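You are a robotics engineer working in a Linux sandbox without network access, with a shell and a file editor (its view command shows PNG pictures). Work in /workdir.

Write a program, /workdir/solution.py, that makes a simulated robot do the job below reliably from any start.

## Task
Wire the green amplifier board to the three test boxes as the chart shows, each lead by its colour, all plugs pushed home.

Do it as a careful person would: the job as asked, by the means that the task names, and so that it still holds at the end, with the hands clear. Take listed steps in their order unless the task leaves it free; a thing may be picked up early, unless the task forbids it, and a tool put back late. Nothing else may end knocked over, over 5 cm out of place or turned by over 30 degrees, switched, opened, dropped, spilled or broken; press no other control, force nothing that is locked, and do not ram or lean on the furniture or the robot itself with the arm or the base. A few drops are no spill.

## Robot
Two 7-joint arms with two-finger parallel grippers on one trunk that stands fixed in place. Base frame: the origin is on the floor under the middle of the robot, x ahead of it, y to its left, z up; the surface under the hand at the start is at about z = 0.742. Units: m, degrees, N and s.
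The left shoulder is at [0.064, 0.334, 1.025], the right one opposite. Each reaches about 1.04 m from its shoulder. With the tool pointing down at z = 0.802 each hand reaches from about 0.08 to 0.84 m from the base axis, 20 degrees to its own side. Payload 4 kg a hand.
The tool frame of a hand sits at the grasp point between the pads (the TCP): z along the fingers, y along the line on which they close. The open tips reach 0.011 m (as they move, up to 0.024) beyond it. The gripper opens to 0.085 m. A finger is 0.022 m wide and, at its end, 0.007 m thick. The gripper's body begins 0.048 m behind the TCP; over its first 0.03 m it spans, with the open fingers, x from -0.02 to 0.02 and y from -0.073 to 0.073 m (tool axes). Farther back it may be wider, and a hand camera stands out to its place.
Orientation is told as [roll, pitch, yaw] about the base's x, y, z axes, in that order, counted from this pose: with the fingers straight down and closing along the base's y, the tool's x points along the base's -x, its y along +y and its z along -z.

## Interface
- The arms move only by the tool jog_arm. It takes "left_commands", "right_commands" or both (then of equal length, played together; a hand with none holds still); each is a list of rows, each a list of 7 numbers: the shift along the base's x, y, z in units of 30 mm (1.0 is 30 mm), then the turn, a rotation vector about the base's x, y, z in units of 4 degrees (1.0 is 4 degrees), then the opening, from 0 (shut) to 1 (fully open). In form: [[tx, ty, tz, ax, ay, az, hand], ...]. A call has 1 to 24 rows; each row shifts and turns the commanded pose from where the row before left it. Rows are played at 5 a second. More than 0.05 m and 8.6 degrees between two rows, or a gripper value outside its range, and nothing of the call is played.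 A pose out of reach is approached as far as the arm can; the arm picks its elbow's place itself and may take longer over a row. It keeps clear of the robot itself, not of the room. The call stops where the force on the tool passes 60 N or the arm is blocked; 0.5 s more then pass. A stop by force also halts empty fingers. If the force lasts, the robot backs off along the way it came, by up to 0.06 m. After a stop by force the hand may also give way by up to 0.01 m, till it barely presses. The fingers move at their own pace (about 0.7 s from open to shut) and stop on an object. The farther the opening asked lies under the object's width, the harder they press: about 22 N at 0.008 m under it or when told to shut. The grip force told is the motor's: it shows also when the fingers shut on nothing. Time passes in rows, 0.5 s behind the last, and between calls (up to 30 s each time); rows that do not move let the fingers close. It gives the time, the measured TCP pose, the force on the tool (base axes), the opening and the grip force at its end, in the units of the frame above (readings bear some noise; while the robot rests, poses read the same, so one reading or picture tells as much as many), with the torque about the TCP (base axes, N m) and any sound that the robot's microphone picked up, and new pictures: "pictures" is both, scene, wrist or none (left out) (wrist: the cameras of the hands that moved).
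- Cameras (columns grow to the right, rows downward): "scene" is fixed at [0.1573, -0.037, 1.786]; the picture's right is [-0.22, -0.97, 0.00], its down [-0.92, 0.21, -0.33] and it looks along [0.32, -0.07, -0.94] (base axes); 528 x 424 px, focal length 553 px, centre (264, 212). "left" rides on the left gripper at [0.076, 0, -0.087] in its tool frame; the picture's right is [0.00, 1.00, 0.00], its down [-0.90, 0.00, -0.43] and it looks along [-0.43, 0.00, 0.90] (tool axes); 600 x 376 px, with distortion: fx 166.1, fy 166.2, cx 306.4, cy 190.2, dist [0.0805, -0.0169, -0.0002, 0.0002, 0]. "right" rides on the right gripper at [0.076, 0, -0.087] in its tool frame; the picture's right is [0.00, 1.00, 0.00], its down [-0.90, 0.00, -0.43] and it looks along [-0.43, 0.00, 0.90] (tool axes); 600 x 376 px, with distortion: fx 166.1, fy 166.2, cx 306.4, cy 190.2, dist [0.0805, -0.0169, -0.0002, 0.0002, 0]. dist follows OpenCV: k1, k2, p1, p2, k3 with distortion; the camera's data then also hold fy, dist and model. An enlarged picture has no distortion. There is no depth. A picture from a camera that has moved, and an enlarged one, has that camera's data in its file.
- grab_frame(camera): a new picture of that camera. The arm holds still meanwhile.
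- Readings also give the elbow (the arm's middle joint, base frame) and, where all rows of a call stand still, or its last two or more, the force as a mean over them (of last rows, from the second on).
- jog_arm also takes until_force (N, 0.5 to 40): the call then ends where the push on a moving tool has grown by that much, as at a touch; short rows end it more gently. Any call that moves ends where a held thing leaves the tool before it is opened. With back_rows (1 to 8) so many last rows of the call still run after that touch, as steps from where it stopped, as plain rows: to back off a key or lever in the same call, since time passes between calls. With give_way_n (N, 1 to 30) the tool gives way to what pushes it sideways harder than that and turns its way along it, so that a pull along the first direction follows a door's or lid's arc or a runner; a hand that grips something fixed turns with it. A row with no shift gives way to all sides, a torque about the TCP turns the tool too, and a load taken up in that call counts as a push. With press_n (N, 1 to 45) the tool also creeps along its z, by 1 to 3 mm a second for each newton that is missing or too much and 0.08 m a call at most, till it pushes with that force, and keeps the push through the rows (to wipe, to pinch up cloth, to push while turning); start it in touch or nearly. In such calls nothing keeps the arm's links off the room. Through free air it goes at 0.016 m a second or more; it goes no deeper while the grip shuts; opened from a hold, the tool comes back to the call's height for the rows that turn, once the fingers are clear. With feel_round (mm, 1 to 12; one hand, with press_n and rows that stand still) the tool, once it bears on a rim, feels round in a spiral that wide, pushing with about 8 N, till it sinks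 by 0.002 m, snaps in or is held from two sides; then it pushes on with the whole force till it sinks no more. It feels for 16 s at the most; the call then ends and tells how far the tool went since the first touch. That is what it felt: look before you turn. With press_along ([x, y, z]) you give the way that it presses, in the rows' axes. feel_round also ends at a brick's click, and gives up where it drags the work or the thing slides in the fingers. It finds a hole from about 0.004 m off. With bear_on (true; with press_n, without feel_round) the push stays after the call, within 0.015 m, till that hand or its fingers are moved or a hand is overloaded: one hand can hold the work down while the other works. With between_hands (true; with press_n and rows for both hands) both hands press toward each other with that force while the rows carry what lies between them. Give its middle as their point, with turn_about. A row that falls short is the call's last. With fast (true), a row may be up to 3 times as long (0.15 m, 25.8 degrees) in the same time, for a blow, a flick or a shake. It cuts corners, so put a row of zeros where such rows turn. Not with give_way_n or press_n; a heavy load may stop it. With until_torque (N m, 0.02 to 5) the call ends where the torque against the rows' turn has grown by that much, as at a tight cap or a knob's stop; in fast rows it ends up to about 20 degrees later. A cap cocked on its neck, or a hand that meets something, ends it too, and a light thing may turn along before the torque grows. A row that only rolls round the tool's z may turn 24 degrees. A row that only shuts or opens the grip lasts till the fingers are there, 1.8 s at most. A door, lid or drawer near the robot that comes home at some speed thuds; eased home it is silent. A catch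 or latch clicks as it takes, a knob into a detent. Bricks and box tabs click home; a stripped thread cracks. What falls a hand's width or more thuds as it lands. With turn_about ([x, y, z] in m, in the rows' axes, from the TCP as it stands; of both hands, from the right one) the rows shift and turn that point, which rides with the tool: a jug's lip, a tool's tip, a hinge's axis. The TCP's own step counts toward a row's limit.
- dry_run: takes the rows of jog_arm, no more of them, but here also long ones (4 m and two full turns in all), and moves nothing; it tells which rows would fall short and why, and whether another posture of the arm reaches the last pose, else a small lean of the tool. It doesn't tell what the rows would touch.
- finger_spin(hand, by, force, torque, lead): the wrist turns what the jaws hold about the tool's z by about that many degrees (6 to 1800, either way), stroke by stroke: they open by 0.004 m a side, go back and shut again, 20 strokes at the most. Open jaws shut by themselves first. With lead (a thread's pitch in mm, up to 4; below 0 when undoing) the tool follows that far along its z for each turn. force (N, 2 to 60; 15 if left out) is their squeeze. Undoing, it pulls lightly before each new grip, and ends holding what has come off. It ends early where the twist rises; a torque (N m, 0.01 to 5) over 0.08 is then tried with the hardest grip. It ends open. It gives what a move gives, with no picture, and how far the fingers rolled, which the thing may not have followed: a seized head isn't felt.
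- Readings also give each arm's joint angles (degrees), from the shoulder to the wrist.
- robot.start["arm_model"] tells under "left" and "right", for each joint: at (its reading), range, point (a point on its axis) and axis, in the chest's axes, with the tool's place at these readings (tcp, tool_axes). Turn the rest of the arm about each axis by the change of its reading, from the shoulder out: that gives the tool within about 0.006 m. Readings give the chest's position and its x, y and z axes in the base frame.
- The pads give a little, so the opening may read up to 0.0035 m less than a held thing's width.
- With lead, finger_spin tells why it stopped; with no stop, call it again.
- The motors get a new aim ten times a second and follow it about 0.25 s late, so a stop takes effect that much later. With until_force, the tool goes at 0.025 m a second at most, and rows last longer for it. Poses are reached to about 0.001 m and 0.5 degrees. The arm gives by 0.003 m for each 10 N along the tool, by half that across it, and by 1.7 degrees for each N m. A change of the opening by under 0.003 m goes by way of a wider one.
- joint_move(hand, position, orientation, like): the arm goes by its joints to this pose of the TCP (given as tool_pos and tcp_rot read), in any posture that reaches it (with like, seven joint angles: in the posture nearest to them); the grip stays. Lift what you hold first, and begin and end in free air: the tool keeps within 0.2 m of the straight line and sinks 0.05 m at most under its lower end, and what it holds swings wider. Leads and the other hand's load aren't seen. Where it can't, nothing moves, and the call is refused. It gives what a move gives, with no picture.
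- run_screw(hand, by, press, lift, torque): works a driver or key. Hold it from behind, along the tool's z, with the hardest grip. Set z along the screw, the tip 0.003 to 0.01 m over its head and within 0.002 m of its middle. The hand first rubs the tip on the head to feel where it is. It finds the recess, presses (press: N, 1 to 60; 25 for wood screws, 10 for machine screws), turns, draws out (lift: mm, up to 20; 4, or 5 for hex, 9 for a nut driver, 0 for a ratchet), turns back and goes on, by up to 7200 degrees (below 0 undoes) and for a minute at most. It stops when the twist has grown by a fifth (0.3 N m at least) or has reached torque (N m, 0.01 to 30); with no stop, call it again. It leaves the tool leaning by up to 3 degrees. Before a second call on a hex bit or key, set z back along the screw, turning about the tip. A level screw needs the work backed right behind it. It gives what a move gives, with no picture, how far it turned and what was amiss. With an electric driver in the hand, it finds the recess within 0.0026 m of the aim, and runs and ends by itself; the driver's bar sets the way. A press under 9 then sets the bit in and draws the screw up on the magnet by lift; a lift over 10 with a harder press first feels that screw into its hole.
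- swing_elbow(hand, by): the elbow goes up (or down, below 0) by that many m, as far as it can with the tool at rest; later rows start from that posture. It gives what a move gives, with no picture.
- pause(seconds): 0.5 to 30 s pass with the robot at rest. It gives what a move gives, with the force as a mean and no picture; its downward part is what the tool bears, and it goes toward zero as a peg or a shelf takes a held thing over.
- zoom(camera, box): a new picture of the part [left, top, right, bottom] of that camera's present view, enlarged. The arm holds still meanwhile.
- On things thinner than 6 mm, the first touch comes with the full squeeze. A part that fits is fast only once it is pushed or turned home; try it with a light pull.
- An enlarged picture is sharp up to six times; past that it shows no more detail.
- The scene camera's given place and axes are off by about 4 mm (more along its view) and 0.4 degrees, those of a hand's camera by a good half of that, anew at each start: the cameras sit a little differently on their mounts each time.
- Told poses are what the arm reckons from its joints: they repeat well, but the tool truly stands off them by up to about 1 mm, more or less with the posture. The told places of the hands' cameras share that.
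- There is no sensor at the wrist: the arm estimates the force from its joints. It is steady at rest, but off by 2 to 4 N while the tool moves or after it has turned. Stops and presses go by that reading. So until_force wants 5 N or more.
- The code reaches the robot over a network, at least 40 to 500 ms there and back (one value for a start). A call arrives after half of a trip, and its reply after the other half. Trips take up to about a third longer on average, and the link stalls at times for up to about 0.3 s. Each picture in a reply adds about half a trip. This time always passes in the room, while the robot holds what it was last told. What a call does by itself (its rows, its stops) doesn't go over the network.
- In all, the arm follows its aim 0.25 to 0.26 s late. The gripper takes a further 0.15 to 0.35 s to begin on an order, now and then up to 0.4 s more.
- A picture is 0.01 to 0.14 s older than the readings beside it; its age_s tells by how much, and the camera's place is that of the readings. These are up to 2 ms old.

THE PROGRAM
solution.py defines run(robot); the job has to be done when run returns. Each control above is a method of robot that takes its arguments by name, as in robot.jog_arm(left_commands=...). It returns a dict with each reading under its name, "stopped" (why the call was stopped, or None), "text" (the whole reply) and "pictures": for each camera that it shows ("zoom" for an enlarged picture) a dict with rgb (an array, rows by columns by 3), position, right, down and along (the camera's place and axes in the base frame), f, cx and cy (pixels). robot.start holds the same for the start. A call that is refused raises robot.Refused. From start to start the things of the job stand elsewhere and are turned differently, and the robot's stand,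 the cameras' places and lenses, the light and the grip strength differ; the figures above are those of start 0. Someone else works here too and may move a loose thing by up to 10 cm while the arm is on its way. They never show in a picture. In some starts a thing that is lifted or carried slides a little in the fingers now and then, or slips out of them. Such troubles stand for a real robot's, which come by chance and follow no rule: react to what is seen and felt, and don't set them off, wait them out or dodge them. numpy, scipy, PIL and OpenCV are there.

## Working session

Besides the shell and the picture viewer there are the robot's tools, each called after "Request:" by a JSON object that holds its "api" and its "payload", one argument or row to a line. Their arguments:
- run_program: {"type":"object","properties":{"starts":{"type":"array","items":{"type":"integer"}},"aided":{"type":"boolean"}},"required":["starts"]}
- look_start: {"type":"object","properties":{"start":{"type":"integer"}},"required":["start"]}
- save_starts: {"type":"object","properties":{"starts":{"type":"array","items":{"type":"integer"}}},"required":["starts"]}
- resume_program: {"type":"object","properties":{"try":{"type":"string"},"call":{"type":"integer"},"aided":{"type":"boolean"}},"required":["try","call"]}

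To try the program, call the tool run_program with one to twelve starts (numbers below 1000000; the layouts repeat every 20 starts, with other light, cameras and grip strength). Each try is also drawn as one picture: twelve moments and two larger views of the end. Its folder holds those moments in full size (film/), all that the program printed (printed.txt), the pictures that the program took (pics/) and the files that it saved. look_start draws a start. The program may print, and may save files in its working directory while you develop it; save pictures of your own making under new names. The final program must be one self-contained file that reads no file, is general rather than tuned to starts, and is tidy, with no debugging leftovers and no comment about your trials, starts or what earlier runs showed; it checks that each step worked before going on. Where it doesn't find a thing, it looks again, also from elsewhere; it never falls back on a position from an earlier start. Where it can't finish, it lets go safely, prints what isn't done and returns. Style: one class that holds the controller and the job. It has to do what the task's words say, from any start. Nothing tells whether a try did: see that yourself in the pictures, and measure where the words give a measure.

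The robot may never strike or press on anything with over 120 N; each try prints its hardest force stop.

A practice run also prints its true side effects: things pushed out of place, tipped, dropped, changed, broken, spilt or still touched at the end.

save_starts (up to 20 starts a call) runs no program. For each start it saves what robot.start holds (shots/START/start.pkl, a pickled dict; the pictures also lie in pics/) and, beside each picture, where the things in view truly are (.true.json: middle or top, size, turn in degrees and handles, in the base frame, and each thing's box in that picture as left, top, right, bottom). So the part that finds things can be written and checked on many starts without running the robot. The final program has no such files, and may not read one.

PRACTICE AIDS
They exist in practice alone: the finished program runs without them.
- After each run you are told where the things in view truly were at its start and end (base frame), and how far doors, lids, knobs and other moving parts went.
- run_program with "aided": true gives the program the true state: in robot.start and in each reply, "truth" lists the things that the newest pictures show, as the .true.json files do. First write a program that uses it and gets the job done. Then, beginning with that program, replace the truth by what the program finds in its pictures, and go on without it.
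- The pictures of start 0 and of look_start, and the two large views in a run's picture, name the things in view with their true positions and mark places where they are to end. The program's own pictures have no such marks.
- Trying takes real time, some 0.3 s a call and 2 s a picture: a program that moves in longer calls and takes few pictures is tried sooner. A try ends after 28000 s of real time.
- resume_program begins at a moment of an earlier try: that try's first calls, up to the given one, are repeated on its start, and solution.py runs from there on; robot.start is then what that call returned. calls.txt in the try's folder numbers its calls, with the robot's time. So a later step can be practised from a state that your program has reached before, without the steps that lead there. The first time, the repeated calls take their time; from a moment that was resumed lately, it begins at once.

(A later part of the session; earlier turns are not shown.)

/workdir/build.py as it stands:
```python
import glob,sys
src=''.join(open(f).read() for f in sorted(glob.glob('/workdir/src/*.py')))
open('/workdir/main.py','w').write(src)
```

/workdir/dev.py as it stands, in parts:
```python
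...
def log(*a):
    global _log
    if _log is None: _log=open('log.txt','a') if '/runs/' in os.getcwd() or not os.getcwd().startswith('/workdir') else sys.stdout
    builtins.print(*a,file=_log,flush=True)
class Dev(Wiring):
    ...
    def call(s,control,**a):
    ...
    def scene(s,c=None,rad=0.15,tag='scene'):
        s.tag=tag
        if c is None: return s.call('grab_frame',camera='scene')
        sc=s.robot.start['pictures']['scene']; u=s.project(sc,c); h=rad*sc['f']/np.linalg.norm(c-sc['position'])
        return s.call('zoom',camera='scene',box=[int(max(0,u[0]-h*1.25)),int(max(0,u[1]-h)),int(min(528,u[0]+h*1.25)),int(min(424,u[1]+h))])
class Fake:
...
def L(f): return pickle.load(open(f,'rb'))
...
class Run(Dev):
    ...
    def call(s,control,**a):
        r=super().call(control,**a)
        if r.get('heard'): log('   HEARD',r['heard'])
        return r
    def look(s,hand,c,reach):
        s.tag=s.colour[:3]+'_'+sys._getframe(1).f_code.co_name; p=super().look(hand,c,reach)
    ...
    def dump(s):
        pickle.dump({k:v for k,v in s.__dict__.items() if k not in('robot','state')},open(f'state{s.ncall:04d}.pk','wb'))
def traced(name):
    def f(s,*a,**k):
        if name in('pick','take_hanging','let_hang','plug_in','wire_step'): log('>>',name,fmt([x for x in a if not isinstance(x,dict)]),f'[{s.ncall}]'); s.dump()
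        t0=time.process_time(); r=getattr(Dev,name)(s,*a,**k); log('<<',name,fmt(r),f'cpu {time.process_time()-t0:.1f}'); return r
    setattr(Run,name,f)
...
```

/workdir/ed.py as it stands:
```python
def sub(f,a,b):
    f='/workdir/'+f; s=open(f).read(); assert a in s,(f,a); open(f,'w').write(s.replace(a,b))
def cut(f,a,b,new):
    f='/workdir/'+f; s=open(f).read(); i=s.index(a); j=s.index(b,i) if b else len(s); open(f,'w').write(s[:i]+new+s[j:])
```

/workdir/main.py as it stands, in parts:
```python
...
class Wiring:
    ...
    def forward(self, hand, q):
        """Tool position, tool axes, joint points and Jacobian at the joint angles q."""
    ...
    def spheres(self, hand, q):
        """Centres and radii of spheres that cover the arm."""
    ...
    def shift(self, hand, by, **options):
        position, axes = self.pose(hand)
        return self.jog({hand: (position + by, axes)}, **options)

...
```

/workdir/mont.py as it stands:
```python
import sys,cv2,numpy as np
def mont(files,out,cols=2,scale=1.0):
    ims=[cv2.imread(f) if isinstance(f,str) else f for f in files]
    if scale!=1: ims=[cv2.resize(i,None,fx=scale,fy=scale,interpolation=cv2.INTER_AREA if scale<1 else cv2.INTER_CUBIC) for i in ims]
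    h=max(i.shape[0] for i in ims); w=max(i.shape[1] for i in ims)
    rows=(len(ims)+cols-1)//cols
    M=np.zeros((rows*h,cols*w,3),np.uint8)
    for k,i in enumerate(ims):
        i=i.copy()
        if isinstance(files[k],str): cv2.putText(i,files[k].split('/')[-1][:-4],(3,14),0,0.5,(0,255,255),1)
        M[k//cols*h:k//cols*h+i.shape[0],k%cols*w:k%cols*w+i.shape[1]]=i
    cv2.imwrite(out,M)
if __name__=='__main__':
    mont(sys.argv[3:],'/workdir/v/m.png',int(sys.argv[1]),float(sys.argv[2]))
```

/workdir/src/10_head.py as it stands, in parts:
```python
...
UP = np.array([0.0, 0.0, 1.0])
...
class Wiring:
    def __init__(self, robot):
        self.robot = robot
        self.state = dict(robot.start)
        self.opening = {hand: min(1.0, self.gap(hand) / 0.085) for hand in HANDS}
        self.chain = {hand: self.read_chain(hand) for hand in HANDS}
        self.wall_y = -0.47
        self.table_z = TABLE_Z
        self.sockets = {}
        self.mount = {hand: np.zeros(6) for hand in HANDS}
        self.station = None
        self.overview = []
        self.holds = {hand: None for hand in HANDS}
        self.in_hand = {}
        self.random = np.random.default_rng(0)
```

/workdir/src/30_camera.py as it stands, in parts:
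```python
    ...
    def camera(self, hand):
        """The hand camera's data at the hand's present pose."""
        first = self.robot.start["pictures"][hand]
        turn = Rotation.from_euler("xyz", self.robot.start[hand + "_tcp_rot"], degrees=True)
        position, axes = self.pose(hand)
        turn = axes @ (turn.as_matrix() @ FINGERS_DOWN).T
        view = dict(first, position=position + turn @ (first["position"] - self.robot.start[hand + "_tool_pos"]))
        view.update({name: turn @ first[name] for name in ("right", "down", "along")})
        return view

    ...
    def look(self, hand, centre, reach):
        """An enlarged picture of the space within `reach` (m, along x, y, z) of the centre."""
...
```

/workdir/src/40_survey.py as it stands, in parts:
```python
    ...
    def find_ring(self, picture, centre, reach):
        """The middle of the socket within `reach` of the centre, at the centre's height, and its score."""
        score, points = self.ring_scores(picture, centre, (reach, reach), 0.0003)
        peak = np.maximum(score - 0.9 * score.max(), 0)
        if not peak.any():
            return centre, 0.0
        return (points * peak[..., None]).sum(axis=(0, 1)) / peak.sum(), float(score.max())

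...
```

View /workdir/runs/012_start2/film.png

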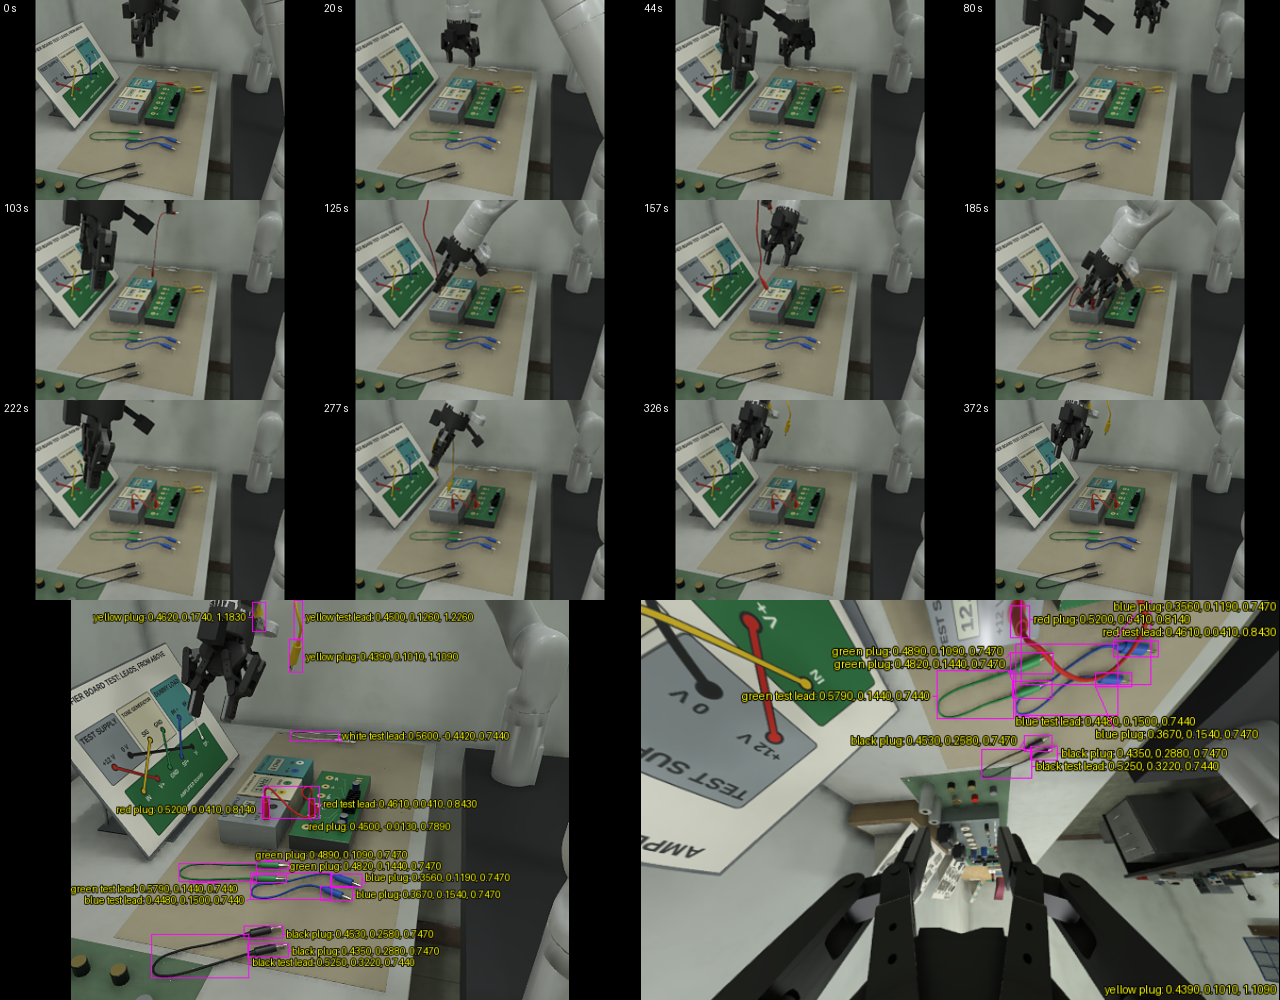

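```bash
cd /workdir && python3 mont.py 2 1 runs/012_start5/p032*.png runs/012_start5/p033*.png runs/012_start5/p034*.png runs/012_start5/p035*.png; sed -n 108,126p runs/012_start5/calls.txt | cut -c1-260; python3 - <<'E'
from dev import *
for f in('p033','p034','p035'):
    p=L(f'runs/012_start5/{f}_yel_pick.pkl'); print({k:v for k,v in p['state'].items() if k.startswith('right') or k=='heard'})
E
```

```text
108 236.0 s jog_arm
109 237.5 s jog_arm
110 238.8 s jog_arm
111 239.9 s jog_arm
112 242.8 s jog_arm
113 244.9 s jog_arm
114 250.8 s jog_arm
115 261.3 s joint_move
116 261.5 s zoom
117 267.8 s jog_arm
118 269.0 s jog_arm
119 269.2 s zoom
120 271.8 s jog_arm
121 273.3 s jog_arm
122 279.0 s jog_arm
123 284.6 s jog_arm
124 286.3 s jog_arm
125 291.9 s jog_arm
126 294.2 s jog_arm
{'right_tool_pos': [0.4511, -0.3688, 0.8224], 'right_tcp_rot': [0.0, -0.1, 172.8], 'right_contact_force': [-1.3, -0.1, 2.5], 'right_wrist_torque': [-0.28, -0.2, -0.05], 'right_finger_gap': 0.02, 'right_grasp_force': 0.2, 'right_joint angles': [-6.6, 30.2, -1.0, 114.4, 0.9, 35.4, -2.2], 'right_elbow': [0.27, -0.3599, 1.3879], "right joints allow a turn about the tool's z of": [240.0, -240.0], 'right_mean force': [0.0, -0.46, 0.88], 'heard': 'snap'}
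{'right_tool_pos': [0.4119, -0.3415, 0.9076], 'right_tcp_rot': [0.1, -0.1, 32.0], 'right_contact_force': [2.2, 1.9, -1.7], 'right_wrist_torque': [-0.19, 0.17, -0.07], 'right_finger_gap': 0.0, 'right_grasp_force': 0.0, 'right_joint angles': [-3.9, 16.5, -2.0, 115.7, 0.5, 47.7, -146.4], 'right_elbow': [0.179, -0.3438, 1.4284], "right joints allow a turn about the tool's z of": [220.0, -130.0], 'right_mean force': [1.13, 2.2, 1.22], 'heard': 'snap'}
{'right_tool_pos': [0.4376, -0.3343, 0.8234], 'right_tcp_rot': [-0.1, 10.0, 84.8], 'right_contact_force': [2.4, 3.0, 0.1], 'right_wrist_torque': [-0.29, 0.32, -0.08], 'right_finger_gap': 0.0, 'right_grasp_force': 0.1, 'right_joint angles': [1.4, 30.4, -7.9, 116.0, 22.5, 38.3, -121.7], 'right_elbow': [0.272, -0.3301, 1.388], "right joints allow a turn about the tool's z of": [140.0, -340.0], 'right_mean force': [1.13, 2.2, 1.22], 'heard': 'snap'}
```

View /workdir/v/m.png

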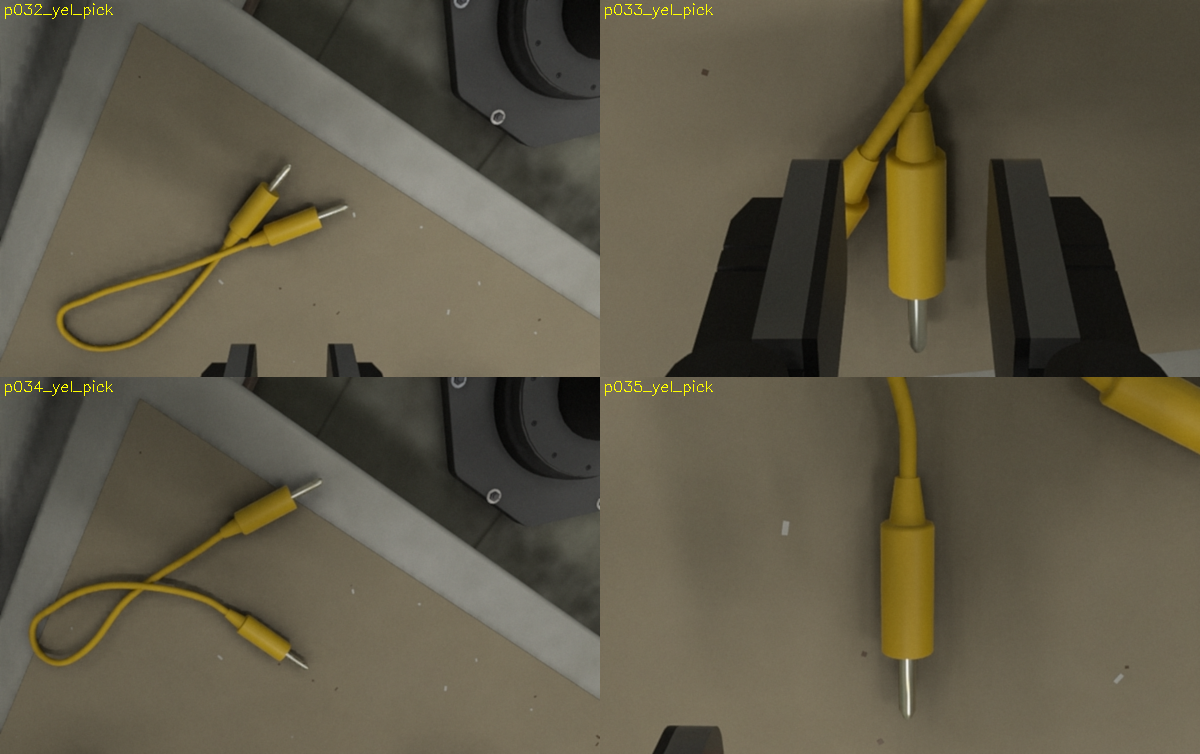

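```bash
cd /workdir && sed -n '/>> pick \[yellow 0\]/,$p' runs/012_start2/log.txt | grep -v "lying_plugs\|upright_g" | cut -c1-200 | sed -n 12,62p; ls runs/012_start2/film; python3 mont.py 2 1 $(ls runs/012_start2/p*yel_find*.png | head -2) $(ls runs/012_start2/p*yel_take*.png | head -1) runs/012_start2/film/*277*
```

```text
  [111] t240.8 jog_arm r [0.3278, -0.2625, 0.7696] [0.0, -9.7, -157.4] F [1.1, -1.0, 0.0] gap 0.0196 q [0, 36, -20, 128, 26, 30, -19] 
  [112] t242.2 jog_arm r [0.3279, -0.2625, 0.7698] [0.1, -9.7, -157.4] F [0.4, -1.4, 0.2] gap 0.0118 q [0, 36, -20, 128, 26, 30, -19] 
  [113] t244.0 jog_arm r [0.3281, -0.2619, 0.8304] [0.1, -9.7, -157.4] F [-1.9, -0.2, -1.3] gap 0.0118 q [-5, 27, -26, 125, 19, 41, -13] 
  [114] t247.0 jog_arm r [0.3285, -0.2628, 1.0895] [0.1, -9.7, -157.5] F [-0.9, -1.2, -2.3] gap 0.0118 q [-15, 4, -32, 96, 3, 90, 5] 
  [115] t249.0 jog_arm r [0.4494, -0.2619, 1.2419] [0.1, 25.1, -136.0] F [-1.3, -0.5, -3.7] gap 0.0118 q [-25, -1, -20, 77, -19, 87, 47] 
<< pick True cpu 12.5
NOTE [115] step yellow {'left': None, 'right': 'loosely'}
>> take_hanging [left yellow] [115]
  [116] t252.8 jog_arm r [0.5061, 0.0861, 1.2374] [-0.3, 25.1, -100.0] F [-2.6, -1.9, -2.8] gap 0.0118 q [24, 36, -36, 29, 8, 98, 32] 
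  [118] t257.2 jog_arm l [0.3988, 0.2153, 1.0396] [0.2, -35.0, 11.7] F [0.4, 1.9, -1.2] gap 0.0507 q [-1, -8, -37, 124, 32, 42, 112] 
  [119] pic p035_yel_find_hanging left
      truth [([0.536, 0.143, 0.963], 27, -64.0), ([0.507, 0.093, 1.214], 56, 169.0)]
  [120] t262.0 joint_move l [0.4812, 0.1141, 1.0312] [0.2, -35.0, 12.0] F [-0.6, 0.9, -0.9] gap 0.0507 q [47, 11, 2, 108, 40, 48, 98] 
  [121] pic p036_yel_find_hanging left
      truth [([0.536, 0.143, 0.963], 27, -64.0), ([0.507, 0.093, 1.215], 56, 169.0)]
<< find_hanging Plug(0.62,[0.5386 0.1421 0.965 ],[ 0.247 -0.376  0.893]) cpu 3.6
  [122] t266.2 jog_arm l [0.4923, 0.1093, 0.9811] [14.6, -28.7, 3.3] F [-1.1, 0.6, -1.0] gap 0.0507 q [47, 22, 1, 100, 38, 56, 106] 
  [123] t268.0 jog_arm l [0.536, 0.1362, 0.9827] [14.5, -28.7, 3.4] F [-1.3, 0.5, -1.1] gap 0.0507 q [41, 24, 2, 98, 38, 54, 112] 
  [124] t270.0 jog_arm l [0.5357, 0.1361, 0.9829] [14.5, -28.8, 3.4] F [-1.3, 0.4, -1.6] gap 0.0118 q [41, 24, 2, 98, 38, 54, 112] 
  [125] pic p037_yel_take_hanging left
      truth [([0.537, 0.141, 0.962], 16, -60.0), ([0.507, 0.093, 1.215], 56, 169.0)]
<< held_plug Plug(0.28,[0.5488 0.1432 0.958 ],[ 0.205 -0.348  0.915]) cpu 0.6
<< take_hanging True cpu 4.2
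NOTE [125] step yellow {'left': 'upright', 'right': 'loosely'}
>> let_hang [right] [125]
  [126] t272.2 jog_arm r [0.5078, 0.0794, 1.2295] [-0.2, 25.0, -100.8] F [-3.1, -2.3, -3.4] gap 0.0118 q [22, 35, -36, 33, 7, 95, 32] 
  [127] t275.6 jog_arm l [0.5203, 0.1437, 1.0294] [11.3, -27.2, 5.4] F [0.0, 0.7, -2.0] gap 0.0118 q [79, 25, 58, 97, 3, 52, 144] 
  [127] t275.6 jog_arm r [0.5009, 0.06, 1.1937] [-0.2, 25.0, -102.8] F [-1.5, -1.1, -4.1] gap 0.0118 q [15, 30, -37, 50, 4, 84, 32] 
  [128] t277.3 jog_arm r [0.5062, 0.0568, 1.1922] [-0.5, 24.9, -103.1] F [5.1, -5.6, -3.4] gap 0.0496 q [15, 30, -37, 50, 4, 84, 33] 
  [129] t279.4 jog_arm r [0.4576, -0.073, 1.0852] [-0.2, 25.0, -102.7] F [-3.0, -1.7, -3.2] gap 0.0507 q [-12, 16, -41, 90, -10, 62, 54] 
  [130] t289.6 joint_move r [0.4625, -0.0761, 1.0841] [-0.1, -25.0, 65.9] F [-5.4, -2.0, -2.9] gap 0.0503 q [19, 9, -2, 94, -20, 59, -128] 
<< let_hang None cpu 0.1
NOTE [130] step yellow {'left': 'upright', 'right': None}
>> take_hanging [right yellow] [130]
  [131] t293.3 joint_move l [0.4626, 0.1742, 1.2043] [0.2, -20.1, 11.9] F [0.6, 0.3, -1.9] gap 0.0118 q [34, 5, 4, 76, 13, 84, 138] 
  [133] t298.4 jog_arm r [0.5806, 0.0409, 1.0407] [-0.1, -35.0, 80.3] F [-4.2, -1.3, -4.4] gap 0.0507 q [17, 33, -8, 73, -30, 57, -110] 
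  [134] pic p038_yel_find_hanging right
      truth [([0.462, 0.174, 1.183], 19, -60.0), ([0.439, 0.101, 1.108], 29, 91.0)]
  [135] t301.2 jog_arm r [0.4992, 0.0959, 1.0186] [-0.1, -35.0, 80.3] F [-4.2, -1.5, -3.0] gap 0.0503 q [26, 28, -9, 86, -30, 46, -115] 
  [136] pic p039_yel_find_hanging right
      truth [([0.462, 0.174, 1.183], 19, -60.0), ([0.439, 0.101, 1.108], 29, 91.0)]
  [137] t303.3 jog_arm r [0.5649, 0.0638, 0.9897] [0.0, -35.0, 80.3] F [-4.5, -1.9, -3.6] gap 0.0503 q [20, 35, -8, 80, -32, 49, -108] 
  [138] pic p040_yel_find_hanging right
      truth [([0.462, 0.174, 1.183], 19, -60.0), ([0.439, 0.101, 1.108], 29, 91.0)]
  [139] t306.2 jog_arm r [0.4966, 0.0253, 1.0601] [0.1, -34.9, 80.2] F [-3.6, -1.8, -5.1] gap 0.0503 q [18, 21, -8, 88, -32, 54, -110] 
  [140] pic p041_yel_find_hanging right
      truth [([0.462, 0.174, 1.183], 19, -60.0), ([0.439, 0.101, 1.108], 29, 91.0)]
  [141] t309.2 jog_arm r [0.5773, 0.0824, 1.0203] [0.1, -34.9, 80.2] F [-2.9, -0.9, -2.8] gap 0.0507 q [22, 36, -7, 72, -30, 54, -113] 
  [142] pic p042_yel_find_hanging right
      truth [([0.462, 0.174, 1.183], 19, -60.0), ([0.439, 0.101, 1.108], 29, 91.0)]
<< find_hanging None cpu 1.0
00_0s.png
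01_20s.png
02_44s.png
03_80s.png
04_103s.png
05_125s.png
06_157s.png
07_185s.png
08_222s.png
09_277s.png
10_326s.png
11_372s.png
```

View /workdir/v/m.png

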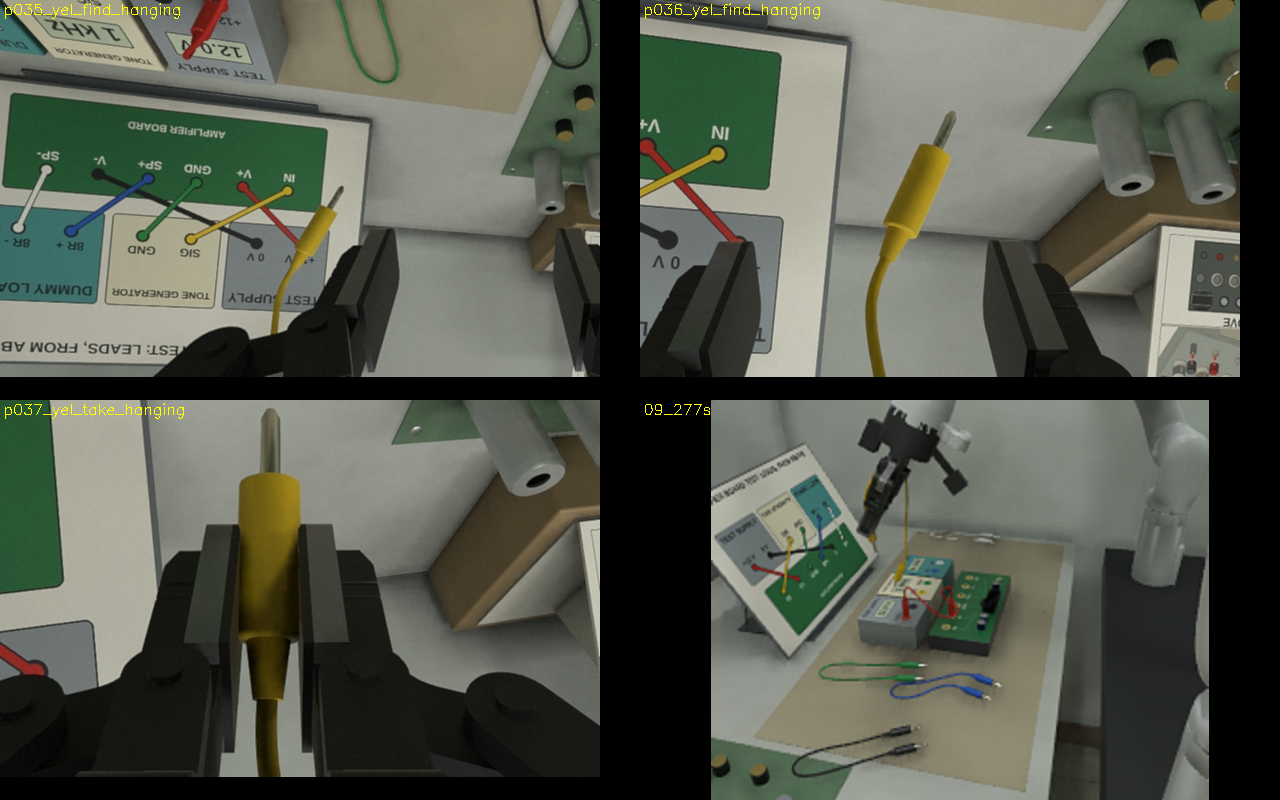

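```bash
cd /workdir && python3 - <<'E'
from dev import *
w=Dev(Fake(2))
for l,r in (([41,24,2,98,38,54,112],[24,36,-36,29,8,98,32]),([41,24,2,98,38,54,112],[22,35,-36,33,7,95,32]),([79,25,58,97,3,52,144],[15,30,-37,50,4,84,32])):
    l,r=np.radians(l),np.radians(r)
    a,ra=w.spheres('left',l); b,rb=w.spheres('right',r)
    d=np.linalg.norm(a[:,None]-b,axis=2)-ra[:,None]-rb
    print(d.min(),np.unravel_index(d.argmin(),d.shape))
    print(w.forward('left',l)[2].round(3).tolist(),w.forward('right',r)[2].round(3).tolist())
E
python3 mont.py 2 1 $(ls runs/012_start13/p*plug_in*.png | tail -7 | sed -n '1p;4p;6p;7p')
```

```text
-0.0030227253076965735 (np.int64(11), np.int64(20))
[[0.06, 0.33, 0.896], [0.063, 0.334, 1.025], [0.132, 0.283, 1.217], [0.193, 0.222, 1.409], [0.327, 0.106, 1.299], [0.397, 0.05, 1.242], [0.472, 0.099, 1.101]] [[0.06, -0.33, 0.896], [0.062, -0.335, 1.025], [0.178, -0.29, 1.195], [0.286, -0.237, 1.367], [0.415, -0.108, 1.469], [0.483, -0.045, 1.52], [0.494, 0.025, 1.368]]
-0.0035366609057768186 (np.int64(11), np.int64(20))
[[0.06, 0.33, 0.896], [0.063, 0.334, 1.025], [0.132, 0.283, 1.217], [0.193, 0.222, 1.409], [0.327, 0.106, 1.299], [0.397, 0.05, 1.242], [0.472, 0.099, 1.101]] [[0.06, -0.33, 0.896], [0.062, -0.335, 1.025], [0.176, -0.296, 1.197], [0.284, -0.247, 1.372], [0.416, -0.115, 1.464], [0.486, -0.05, 1.51], [0.498, 0.02, 1.359]]
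-0.013571527121614357 (np.int64(12), np.int64(20))
[[0.06, 0.33, 0.896], [0.065, 0.331, 1.025], [0.088, 0.245, 1.215], [0.103, 0.152, 1.404], [0.29, 0.093, 1.332], [0.386, 0.066, 1.297], [0.457, 0.105, 1.15]] [[0.06, -0.33, 0.896], [0.062, -0.335, 1.025], [0.165, -0.314, 1.207], [0.262, -0.283, 1.391], [0.404, -0.14, 1.445], [0.478, -0.069, 1.472], [0.492, -0.0, 1.32]]
```

View /workdir/v/m.png

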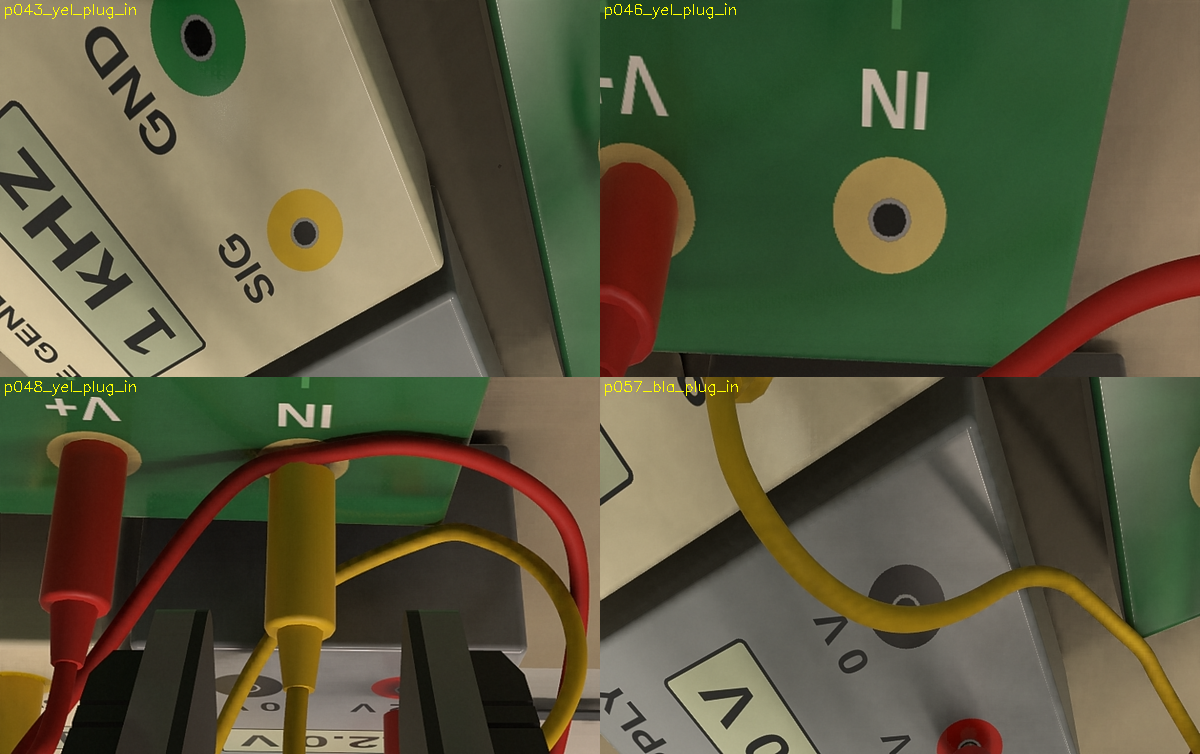

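```bash
cd /workdir && python3 - <<'E'
from ed import *
sub('src/10_head.py','        self.state = dict(robot.start)\n','        self.start = robot.start\n        self.state = dict(robot.start)\n')
s=open('src/30_camera.py').read().replace('self.robot.start','self.start'); open('src/30_camera.py','w').write(s)
sub('dev.py','''        if r.get('heard'): log('   HEARD',r['heard'])
''','''        if r.get('heard'): log('   HEARD',r['heard'])
        s.dump()
''')
sub('dev.py',"if k not in('robot','state')},open(f'state{s.ncall:04d}.pk','wb'))","if k not in('robot','state','overview','start','chain')},open(f'state{s.ncall:04d}.pk','wb'))\n        if s.ncall==1: pickle.dump(s.start,open('start.pk','wb'))")
sub('dev.py',"; s.dump()\n        t0","\n        t0")
open('dev.py','a').write('''
def resume(robot,name,call,cls=None):
    import glob
    d='/workdir/runs/'+name; n=int(name.split('start')[1])
    f=Fake(n%20)
    if os.path.exists(d+'/start.pk'): f.start=L(d+'/start.pk')
    w=(cls or Run)(f); w.robot=robot
    st=L(max(x for x in glob.glob(d+'/state*.pk') if int(x[-7:-3])<=call))
    w.__dict__.update(st); w.ncall=call; w.state.update({k:v for k,v in robot.start.items()})
    return w
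''')
E
python3 build.py
cat > solution.py <<'E'
import sys; sys.path.insert(0,'/workdir')
from dev import *
def run(robot):
    w=resume(robot,'012_start13',173); h='left'; w.opening[h]=0
    w.colour='yellow'; S=w.sockets['board',0]
    w.shift(h,0.003*UP)
    for i in range(9):
        w.shift(h,0.002*UP,rest=2); w.look(h,S+0.01*UP,(0.03,0.03,0.03))
    w.scene(S,0.15)
    # over-sweep
    w.call('pause',seconds=3); w.look(h,S+0.01*UP,(0.03,0.03,0.03))
    for d in ((-0.02,0,0),(0.02,0,0)): w.shift(h,np.array(d),step=0.01)
    for i in range(3):
        w.look(h,S+0.01*UP,(0.03,0.03,0.03)); w.call('pause',seconds=1)
E
```

```text
(no output)
```

Request:
{"api": "resume_program", "payload": {
  "try": "012_start13",
  "call": 173,
  "aided": true
}}

```text
start 13: the program crashed; ended at 360 s after 19 calls; force stops 0; side effects: rig yellow lead b is still touched; picture: runs/013_start13/film.png
truly, at the start (base frame, m): red test lead middle [0.497, -0.221, 0.744]; red plug middle [0.402, -0.197, 0.747], turned 93.0 degrees; red plug middle [0.404, -0.233, 0.747], turned 93.0 degrees; black test lead middle [0.707, 0.22, 0.744]; black plug middle [0.619, 0.26, 0.747], turned 76.0 degrees; black plug middle [0.611, 0.225, 0.747], turned 76.0 degrees; yellow test lead middle [0.516, -0.373, 0.75]; yellow plug middle [0.428, -0.337, 0.747], turned 79.0 degrees; yellow plug middle [0.421, -0.372, 0.747], turned 79.0 degrees; green test lead middle [0.487, 0.088, 0.744]; green plug middle [0.392, 0.102, 0.747], turned 92.0 degrees; green plug middle [0.393, 0.066, 0.747], turned 92.0 degrees; blue test lead middle [0.563, 0.151, 0.744]; blue plug middle [0.494, 0.218, 0.747], turned 56.0 degrees; blue plug middle [0.474, 0.188, 0.747], turned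 56.0 degrees; white test lead middle [0.621, -0.356, 0.744]
truly, at the end (base frame, m): red test lead middle [0.568, 0.028, 0.817]; red plug middle [0.549, -0.021, 0.789], turned -14.0 degrees; red plug middle [0.62, 0.041, 0.816], turned -123.0 degrees; black test lead middle [0.707, 0.22, 0.744]; black plug middle [0.619, 0.26, 0.747], turned 76.0 degrees; black plug middle [0.611, 0.225, 0.747], turned 76.0 degrees; yellow test lead middle [0.583, 0.017, 0.821]; yellow plug middle [0.62, -0.051, 0.809], turned 122.0 degrees; yellow plug middle [0.55, 0.017, 0.803], turned -25.0 degrees; green test lead middle [0.487, 0.088, 0.744]; green plug middle [0.392, 0.102, 0.747], turned 92.0 degrees; green plug middle [0.393, 0.066, 0.747], turned 92.0 degrees; blue test lead middle [0.563, 0.151, 0.744]; blue plug middle [0.494, 0.218, 0.747], turned 56.0 degrees; blue plug middle [0.474, 0.188, 0.747], turned 56.0 degrees; white test lead middle [0.621, -0.356, 0.744]
Traceback (most recent call last):
  File "solution.py", line 9, in run
    w.scene(S,0.15)
    ~~~~~~~^^^^^^^^
  File "/workdir/dev.py", line 32, in scene
    sc=s.robot.start['pictures']['scene']; u=s.project(sc,c); h=rad*sc['f']/np.linalg.norm(c-sc['position'])
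       ~~~~~~~~~~~~~~~~~~~~~~~~~^^^^^^^^^
KeyError: 'scene'
```

```bash
cd /workdir; sed -i "s/sc=s.robot.start\['pictures'\]/sc=s.start['pictures']/" dev.py; cut -c1-170 runs/013_start13/log.txt | grep -v pic; python3 mont.py 3 0.7 $(ls runs/013_start13/p*.png | sed -n '1p;2p;3p;5p;7p;9p')
```

```text
  [174] t347.8 jog_arm l [0.5347, 0.0172, 0.8125] [-1.1, -37.1, 0.5] F [-2.7, 1.5, 12.1] gap 0.0117 q [49, 42, 3, 111, 91, 24, 47] 
  [175] t348.9 jog_arm l [0.5348, 0.0172, 0.8125] [-1.1, -37.0, 0.5] F [-1.8, 1.3, 10.1] gap 0.0117 q [49, 42, 3, 111, 91, 24, 48] 
      truth [([0.62, -0.051, 0.809], 0, 122.0), ([0.55, 0.017, 0.792], 1, -25.0)]
  [177] t350.3 jog_arm l [0.5349, 0.0172, 0.8126] [-1.1, -36.9, 0.5] F [-0.6, 0.7, 6.9] gap 0.0117 q [49, 42, 3, 111, 90, 24, 48] 
      truth [([0.62, -0.051, 0.809], 0, 122.0), ([0.55, 0.017, 0.792], 1, -25.0)]
  [179] t351.6 jog_arm l [0.535, 0.0173, 0.8128] [-1.1, -36.8, 0.5] F [0.3, 0.3, 3.2] gap 0.0117 q [49, 42, 3, 111, 90, 24, 49] 
      truth [([0.62, -0.051, 0.809], 0, 122.0), ([0.551, 0.017, 0.792], 1, -25.0)]
  [181] t353.0 jog_arm l [0.5349, 0.0173, 0.8132] [-1.0, -36.8, 0.4] F [2.0, -0.4, 0.7] gap 0.0117 q [48, 41, 3, 111, 90, 24, 49] 
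      truth [([0.62, -0.051, 0.809], 0, 122.0), ([0.55, 0.017, 0.792], 1, -25.0)]
  [183] t354.3 jog_arm l [0.535, 0.0173, 0.8133] [-1.0, -36.6, 0.4] F [2.9, -1.5, -2.7] gap 0.0117 q [48, 41, 3, 111, 89, 24, 50] 
      truth [([0.62, -0.051, 0.809], 0, 122.0), ([0.551, 0.017, 0.792], 1, -25.0)]
  [185] t355.7 jog_arm l [0.5351, 0.0173, 0.8162] [-1.0, -36.7, 0.5] F [2.6, -1.0, -1.0] gap 0.0117 q [48, 41, 2, 111, 89, 24, 50] 
      truth [([0.62, -0.051, 0.809], 0, 122.0), ([0.55, 0.017, 0.795], 1, -25.0)]
  [187] t357.0 jog_arm l [0.5347, 0.0175, 0.8186] [-1.0, -36.7, 0.4] F [2.3, -1.6, -1.2] gap 0.0117 q [48, 41, 2, 111, 88, 24, 51] 
      truth [([0.62, -0.051, 0.809], 0, 122.0), ([0.55, 0.017, 0.798], 1, -25.0)]
  [189] t358.4 jog_arm l [0.535, 0.0174, 0.8203] [-1.1, -36.7, 0.4] F [2.1, -1.6, -1.2] gap 0.0117 q [48, 40, 2, 111, 88, 24, 52] 
      truth [([0.62, -0.051, 0.809], 0, 122.0), ([0.55, 0.017, 0.8], 1, -25.0)]
  [191] t359.7 jog_arm l [0.5346, 0.0178, 0.8235] [-1.1, -36.7, 0.5] F [1.0, -1.2, 0.0] gap 0.0117 q [48, 40, 2, 111, 87, 24, 53] 
      truth [([0.62, -0.051, 0.809], 0, 122.0), ([0.55, 0.017, 0.803], 1, -25.0)]
```

View /workdir/v/m.png

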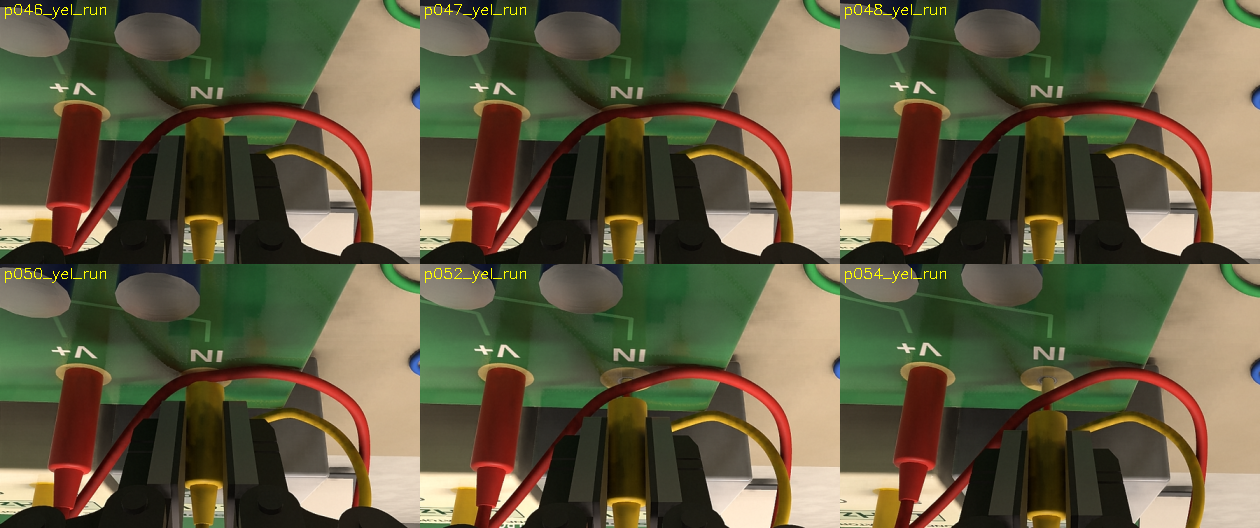

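```bash
cd /workdir && cat > solution.py <<'E'
import sys; sys.path.insert(0,'/workdir')
from dev import *
def run(robot):
    w=resume(robot,'012_start13',159); h='right'; w.opening[h]=0; w.opening['left']=0
    w.colour='yellow'; S=w.sockets['box',2]
    w.look(h,S+0.01*UP,(0.05,0.05,0.03))
    for i in range(14):
        w.shift(h,0.003*UP,rest=2)
        if i>3 and i%2: w.look(h,S+0.01*UP,(0.05,0.05,0.03))
    w.shift(h,0.02*UP); w.look(h,S+0.01*UP,(0.05,0.05,0.03))
    log(S, w.find_ring(w.look(h,S,(0.025,0.025,0)),S,0.014))
E
```

```text
(no output)
```

Request:
{"api": "resume_program", "payload": {
  "try": "012_start13",
  "call": 159
}}

```text
start 13: the program ran to its end; ended at 348 s after 23 calls; force stops 0; side effects: rig yellow lead a is still touched; rig yellow lead b is still touched; rig yellow lead is still touched; picture: runs/014_start13/film.png
truly, at the start (base frame, m): red test lead middle [0.497, -0.221, 0.744]; red plug middle [0.402, -0.197, 0.747], turned 93.0 degrees; red plug middle [0.404, -0.233, 0.747], turned 93.0 degrees; black test lead middle [0.707, 0.22, 0.744]; black plug middle [0.619, 0.26, 0.747], turned 76.0 degrees; black plug middle [0.611, 0.225, 0.747], turned 76.0 degrees; yellow test lead middle [0.516, -0.373, 0.75]; yellow plug middle [0.428, -0.337, 0.747], turned 79.0 degrees; yellow plug middle [0.421, -0.372, 0.747], turned 79.0 degrees; green test lead middle [0.487, 0.088, 0.744]; green plug middle [0.392, 0.102, 0.747], turned 92.0 degrees; green plug middle [0.393, 0.066, 0.747], turned 92.0 degrees; blue test lead middle [0.563, 0.151, 0.744]; blue plug middle [0.494, 0.218, 0.747], turned 56.0 degrees; blue plug middle [0.474, 0.188, 0.747], turned 56.0 degrees; white test lead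 middle [0.621, -0.356, 0.744]
truly, at the end (base frame, m): red test lead middle [0.56, 0.033, 0.845]; red plug middle [0.549, -0.021, 0.789], turned -14.0 degrees; red plug middle [0.62, 0.041, 0.816], turned -123.0 degrees; black test lead middle [0.707, 0.22, 0.744]; black plug middle [0.619, 0.26, 0.747], turned 76.0 degrees; black plug middle [0.611, 0.225, 0.747], turned 76.0 degrees; yellow test lead middle [0.604, 0.056, 0.912]; yellow plug middle [0.62, -0.051, 0.858], turned 121.0 degrees; yellow plug middle [0.601, 0.11, 0.922], turned -16.0 degrees; green test lead middle [0.487, 0.088, 0.744]; green plug middle [0.392, 0.102, 0.747], turned 92.0 degrees; green plug middle [0.393, 0.066, 0.747], turned 92.0 degrees; blue test lead middle [0.563, 0.151, 0.744]; blue plug middle [0.494, 0.218, 0.747], turned 56.0 degrees; blue plug middle [0.474, 0.188, 0.747], turned 56.0 degrees; white test lead middle [0.621, -0.356, 0.744]
```

```bash
cd /workdir && cut -c1-130 runs/014_start13/log.txt | grep -v "pic\|truth"; python3 mont.py 3 0.7 $(ls runs/014_start13/p*.png | sed -n '1p;2p;3p;4p;5p;7p')
```

```text
  [161] t329.4 jog_arm r [0.6158, -0.0578, 0.831] [0.3, -36.5, 59.6] F [-3.3, 0.9, 14.5] gap 0.0117 q [-2, 47, -25, 99, -37, 15, -
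  [162] t330.6 jog_arm r [0.6159, -0.0578, 0.831] [0.4, -36.5, 59.5] F [-1.6, 1.7, 9.6] gap 0.0117 q [-2, 47, -25, 99, -37, 15, -9
  [163] t331.8 jog_arm r [0.6159, -0.0578, 0.831] [0.5, -36.4, 59.5] F [0.0, 2.5, 4.8] gap 0.0117 q [-2, 46, -25, 99, -37, 15, -98
  [164] t333.0 jog_arm r [0.616, -0.0578, 0.831] [0.5, -36.3, 59.4] F [1.5, 3.1, 0.1] gap 0.0117 q [-2, 46, -24, 99, -37, 15, -98]
  [165] t335.0 jog_arm r [0.6169, -0.0586, 0.8346] [0.5, -36.0, 59.3] F [0.4, -0.2, -2.3] gap 0.0117 q [-1, 46, -23, 98, -37, 16, 
  [166] t336.2 jog_arm r [0.616, -0.0575, 0.8371] [0.7, -36.0, 59.2] F [1.4, -0.2, -2.8] gap 0.0117 q [-1, 45, -23, 98, -37, 17, -
  [168] t337.5 jog_arm r [0.6165, -0.0575, 0.8398] [0.9, -36.0, 59.1] F [1.3, -0.4, -4.2] gap 0.0117 q [-1, 45, -23, 98, -37, 17, 
  [169] t338.7 jog_arm r [0.6159, -0.0579, 0.8426] [1.2, -36.0, 58.9] F [0.5, -0.5, -5.2] gap 0.0121 q [-1, 45, -22, 98, -37, 18, 
  [171] t340.1 jog_arm r [0.616, -0.0575, 0.8456] [1.2, -36.0, 58.9] F [0.0, -0.1, -5.1] gap 0.0121 q [-1, 44, -22, 98, -37, 18, -
  [172] t341.2 jog_arm r [0.6162, -0.0578, 0.8487] [1.2, -36.0, 58.9] F [0.6, 0.8, -5.4] gap 0.0121 q [0, 44, -22, 98, -37, 19, -1
  [174] t342.6 jog_arm r [0.6161, -0.0581, 0.8515] [1.2, -36.0, 58.9] F [0.5, 0.4, -4.7] gap 0.0121 q [0, 44, -22, 98, -37, 19, -1
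  [175] t343.8 jog_arm r [0.6161, -0.0573, 0.8546] [1.2, -36.0, 58.9] F [0.8, 0.8, -4.9] gap 0.0121 q [0, 43, -21, 98, -37, 20, -1
  [177] t345.1 jog_arm r [0.6163, -0.058, 0.8576] [1.2, -36.0, 58.9] F [0.6, 1.0, -4.8] gap 0.0121 q [0, 43, -21, 98, -37, 20, -10
  [178] t346.3 jog_arm r [0.6164, -0.0572, 0.8605] [1.2, -36.0, 58.9] F [0.0, 1.3, -5.0] gap 0.0121 q [0, 42, -21, 98, -37, 21, -1
  [180] t347.2 jog_arm r [0.616, -0.0576, 0.8799] [1.3, -35.9, 58.9] F [-0.2, 1.6, -4.9] gap 0.0121 q [1, 40, -19, 97, -36, 24, -1
[ 0.6207 -0.0507  0.7979] (array([ 0.6291, -0.0457,  0.7979]), 0.16579662263393402)
```

View /workdir/v/m.png

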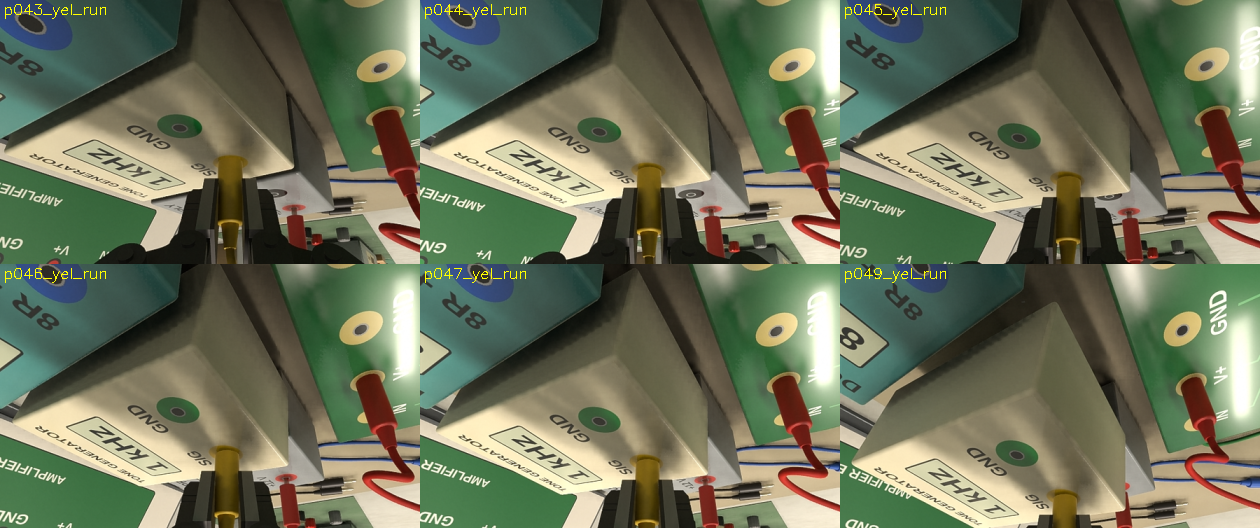

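```bash
cd /workdir && cat > solution.py <<'E'
import sys; sys.path.insert(0,'/workdir')
from dev import *
def run(robot):
    first=robot.start['clock']<185
    w=resume(robot,'012_start13',82 if first else 96); h='right' if first else 'left'; w.opening[h]=0
    if first: w.opening['left']=0
    w.colour='red'; S=w.sockets['box',0] if first else w.sockets['board',1]
    w.look(h,S+0.01*UP,(0.05,0.05,0.03))
    for i in range(14):
        w.shift(h,0.003*UP,rest=2)
        if i in(6,9,13): w.look(h,S+0.01*UP,(0.05,0.05,0.03))
E
```

```text
(no output)
```

Request:
{"api": "resume_program", "payload": {
  "try": "012_start13",
  "call": 82
}}

```text
start 13: the program ran to its end; ended at 193 s after 18 calls; force stops 0; side effects: rig red lead a is still touched; rig red lead b is still touched; picture: runs/015_start13/film.png
truly, at the start (base frame, m): red test lead middle [0.497, -0.221, 0.744]; red plug middle [0.402, -0.197, 0.747], turned 93.0 degrees; red plug middle [0.404, -0.233, 0.747], turned 93.0 degrees; black test lead middle [0.707, 0.22, 0.744]; black plug middle [0.619, 0.26, 0.747], turned 76.0 degrees; black plug middle [0.611, 0.225, 0.747], turned 76.0 degrees; yellow test lead middle [0.516, -0.373, 0.75]; yellow plug middle [0.428, -0.337, 0.747], turned 79.0 degrees; yellow plug middle [0.421, -0.372, 0.747], turned 79.0 degrees; green test lead middle [0.487, 0.088, 0.744]; green plug middle [0.392, 0.102, 0.747], turned 92.0 degrees; green plug middle [0.393, 0.066, 0.747], turned 92.0 degrees; blue test lead middle [0.563, 0.151, 0.744]; blue plug middle [0.494, 0.218, 0.747], turned 56.0 degrees; blue plug middle [0.474, 0.188, 0.747], turned 56.0 degrees; white test lead middle [0.621, -0.356, 0.744]
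truly, at the end (base frame, m): red test lead middle [0.624, 0.134, 0.913]; red plug middle [0.598, 0.203, 0.925], turned 4.0 degrees; red plug middle [0.617, 0.039, 0.843], turned -121.0 degrees; black test lead middle [0.707, 0.22, 0.744]; black plug middle [0.619, 0.26, 0.747], turned 76.0 degrees; black plug middle [0.611, 0.225, 0.747], turned 76.0 degrees; yellow test lead middle [0.516, -0.373, 0.75]; yellow plug middle [0.428, -0.337, 0.747], turned 79.0 degrees; yellow plug middle [0.421, -0.372, 0.747], turned 79.0 degrees; green test lead middle [0.487, 0.088, 0.744]; green plug middle [0.392, 0.102, 0.747], turned 92.0 degrees; green plug middle [0.393, 0.066, 0.747], turned 92.0 degrees; blue test lead middle [0.563, 0.151, 0.744]; blue plug middle [0.494, 0.218, 0.747], turned 56.0 degrees; blue plug middle [0.474, 0.188, 0.747], turned 56.0 degrees; white test lead middle [0.621, -0.356, 0.744]
```

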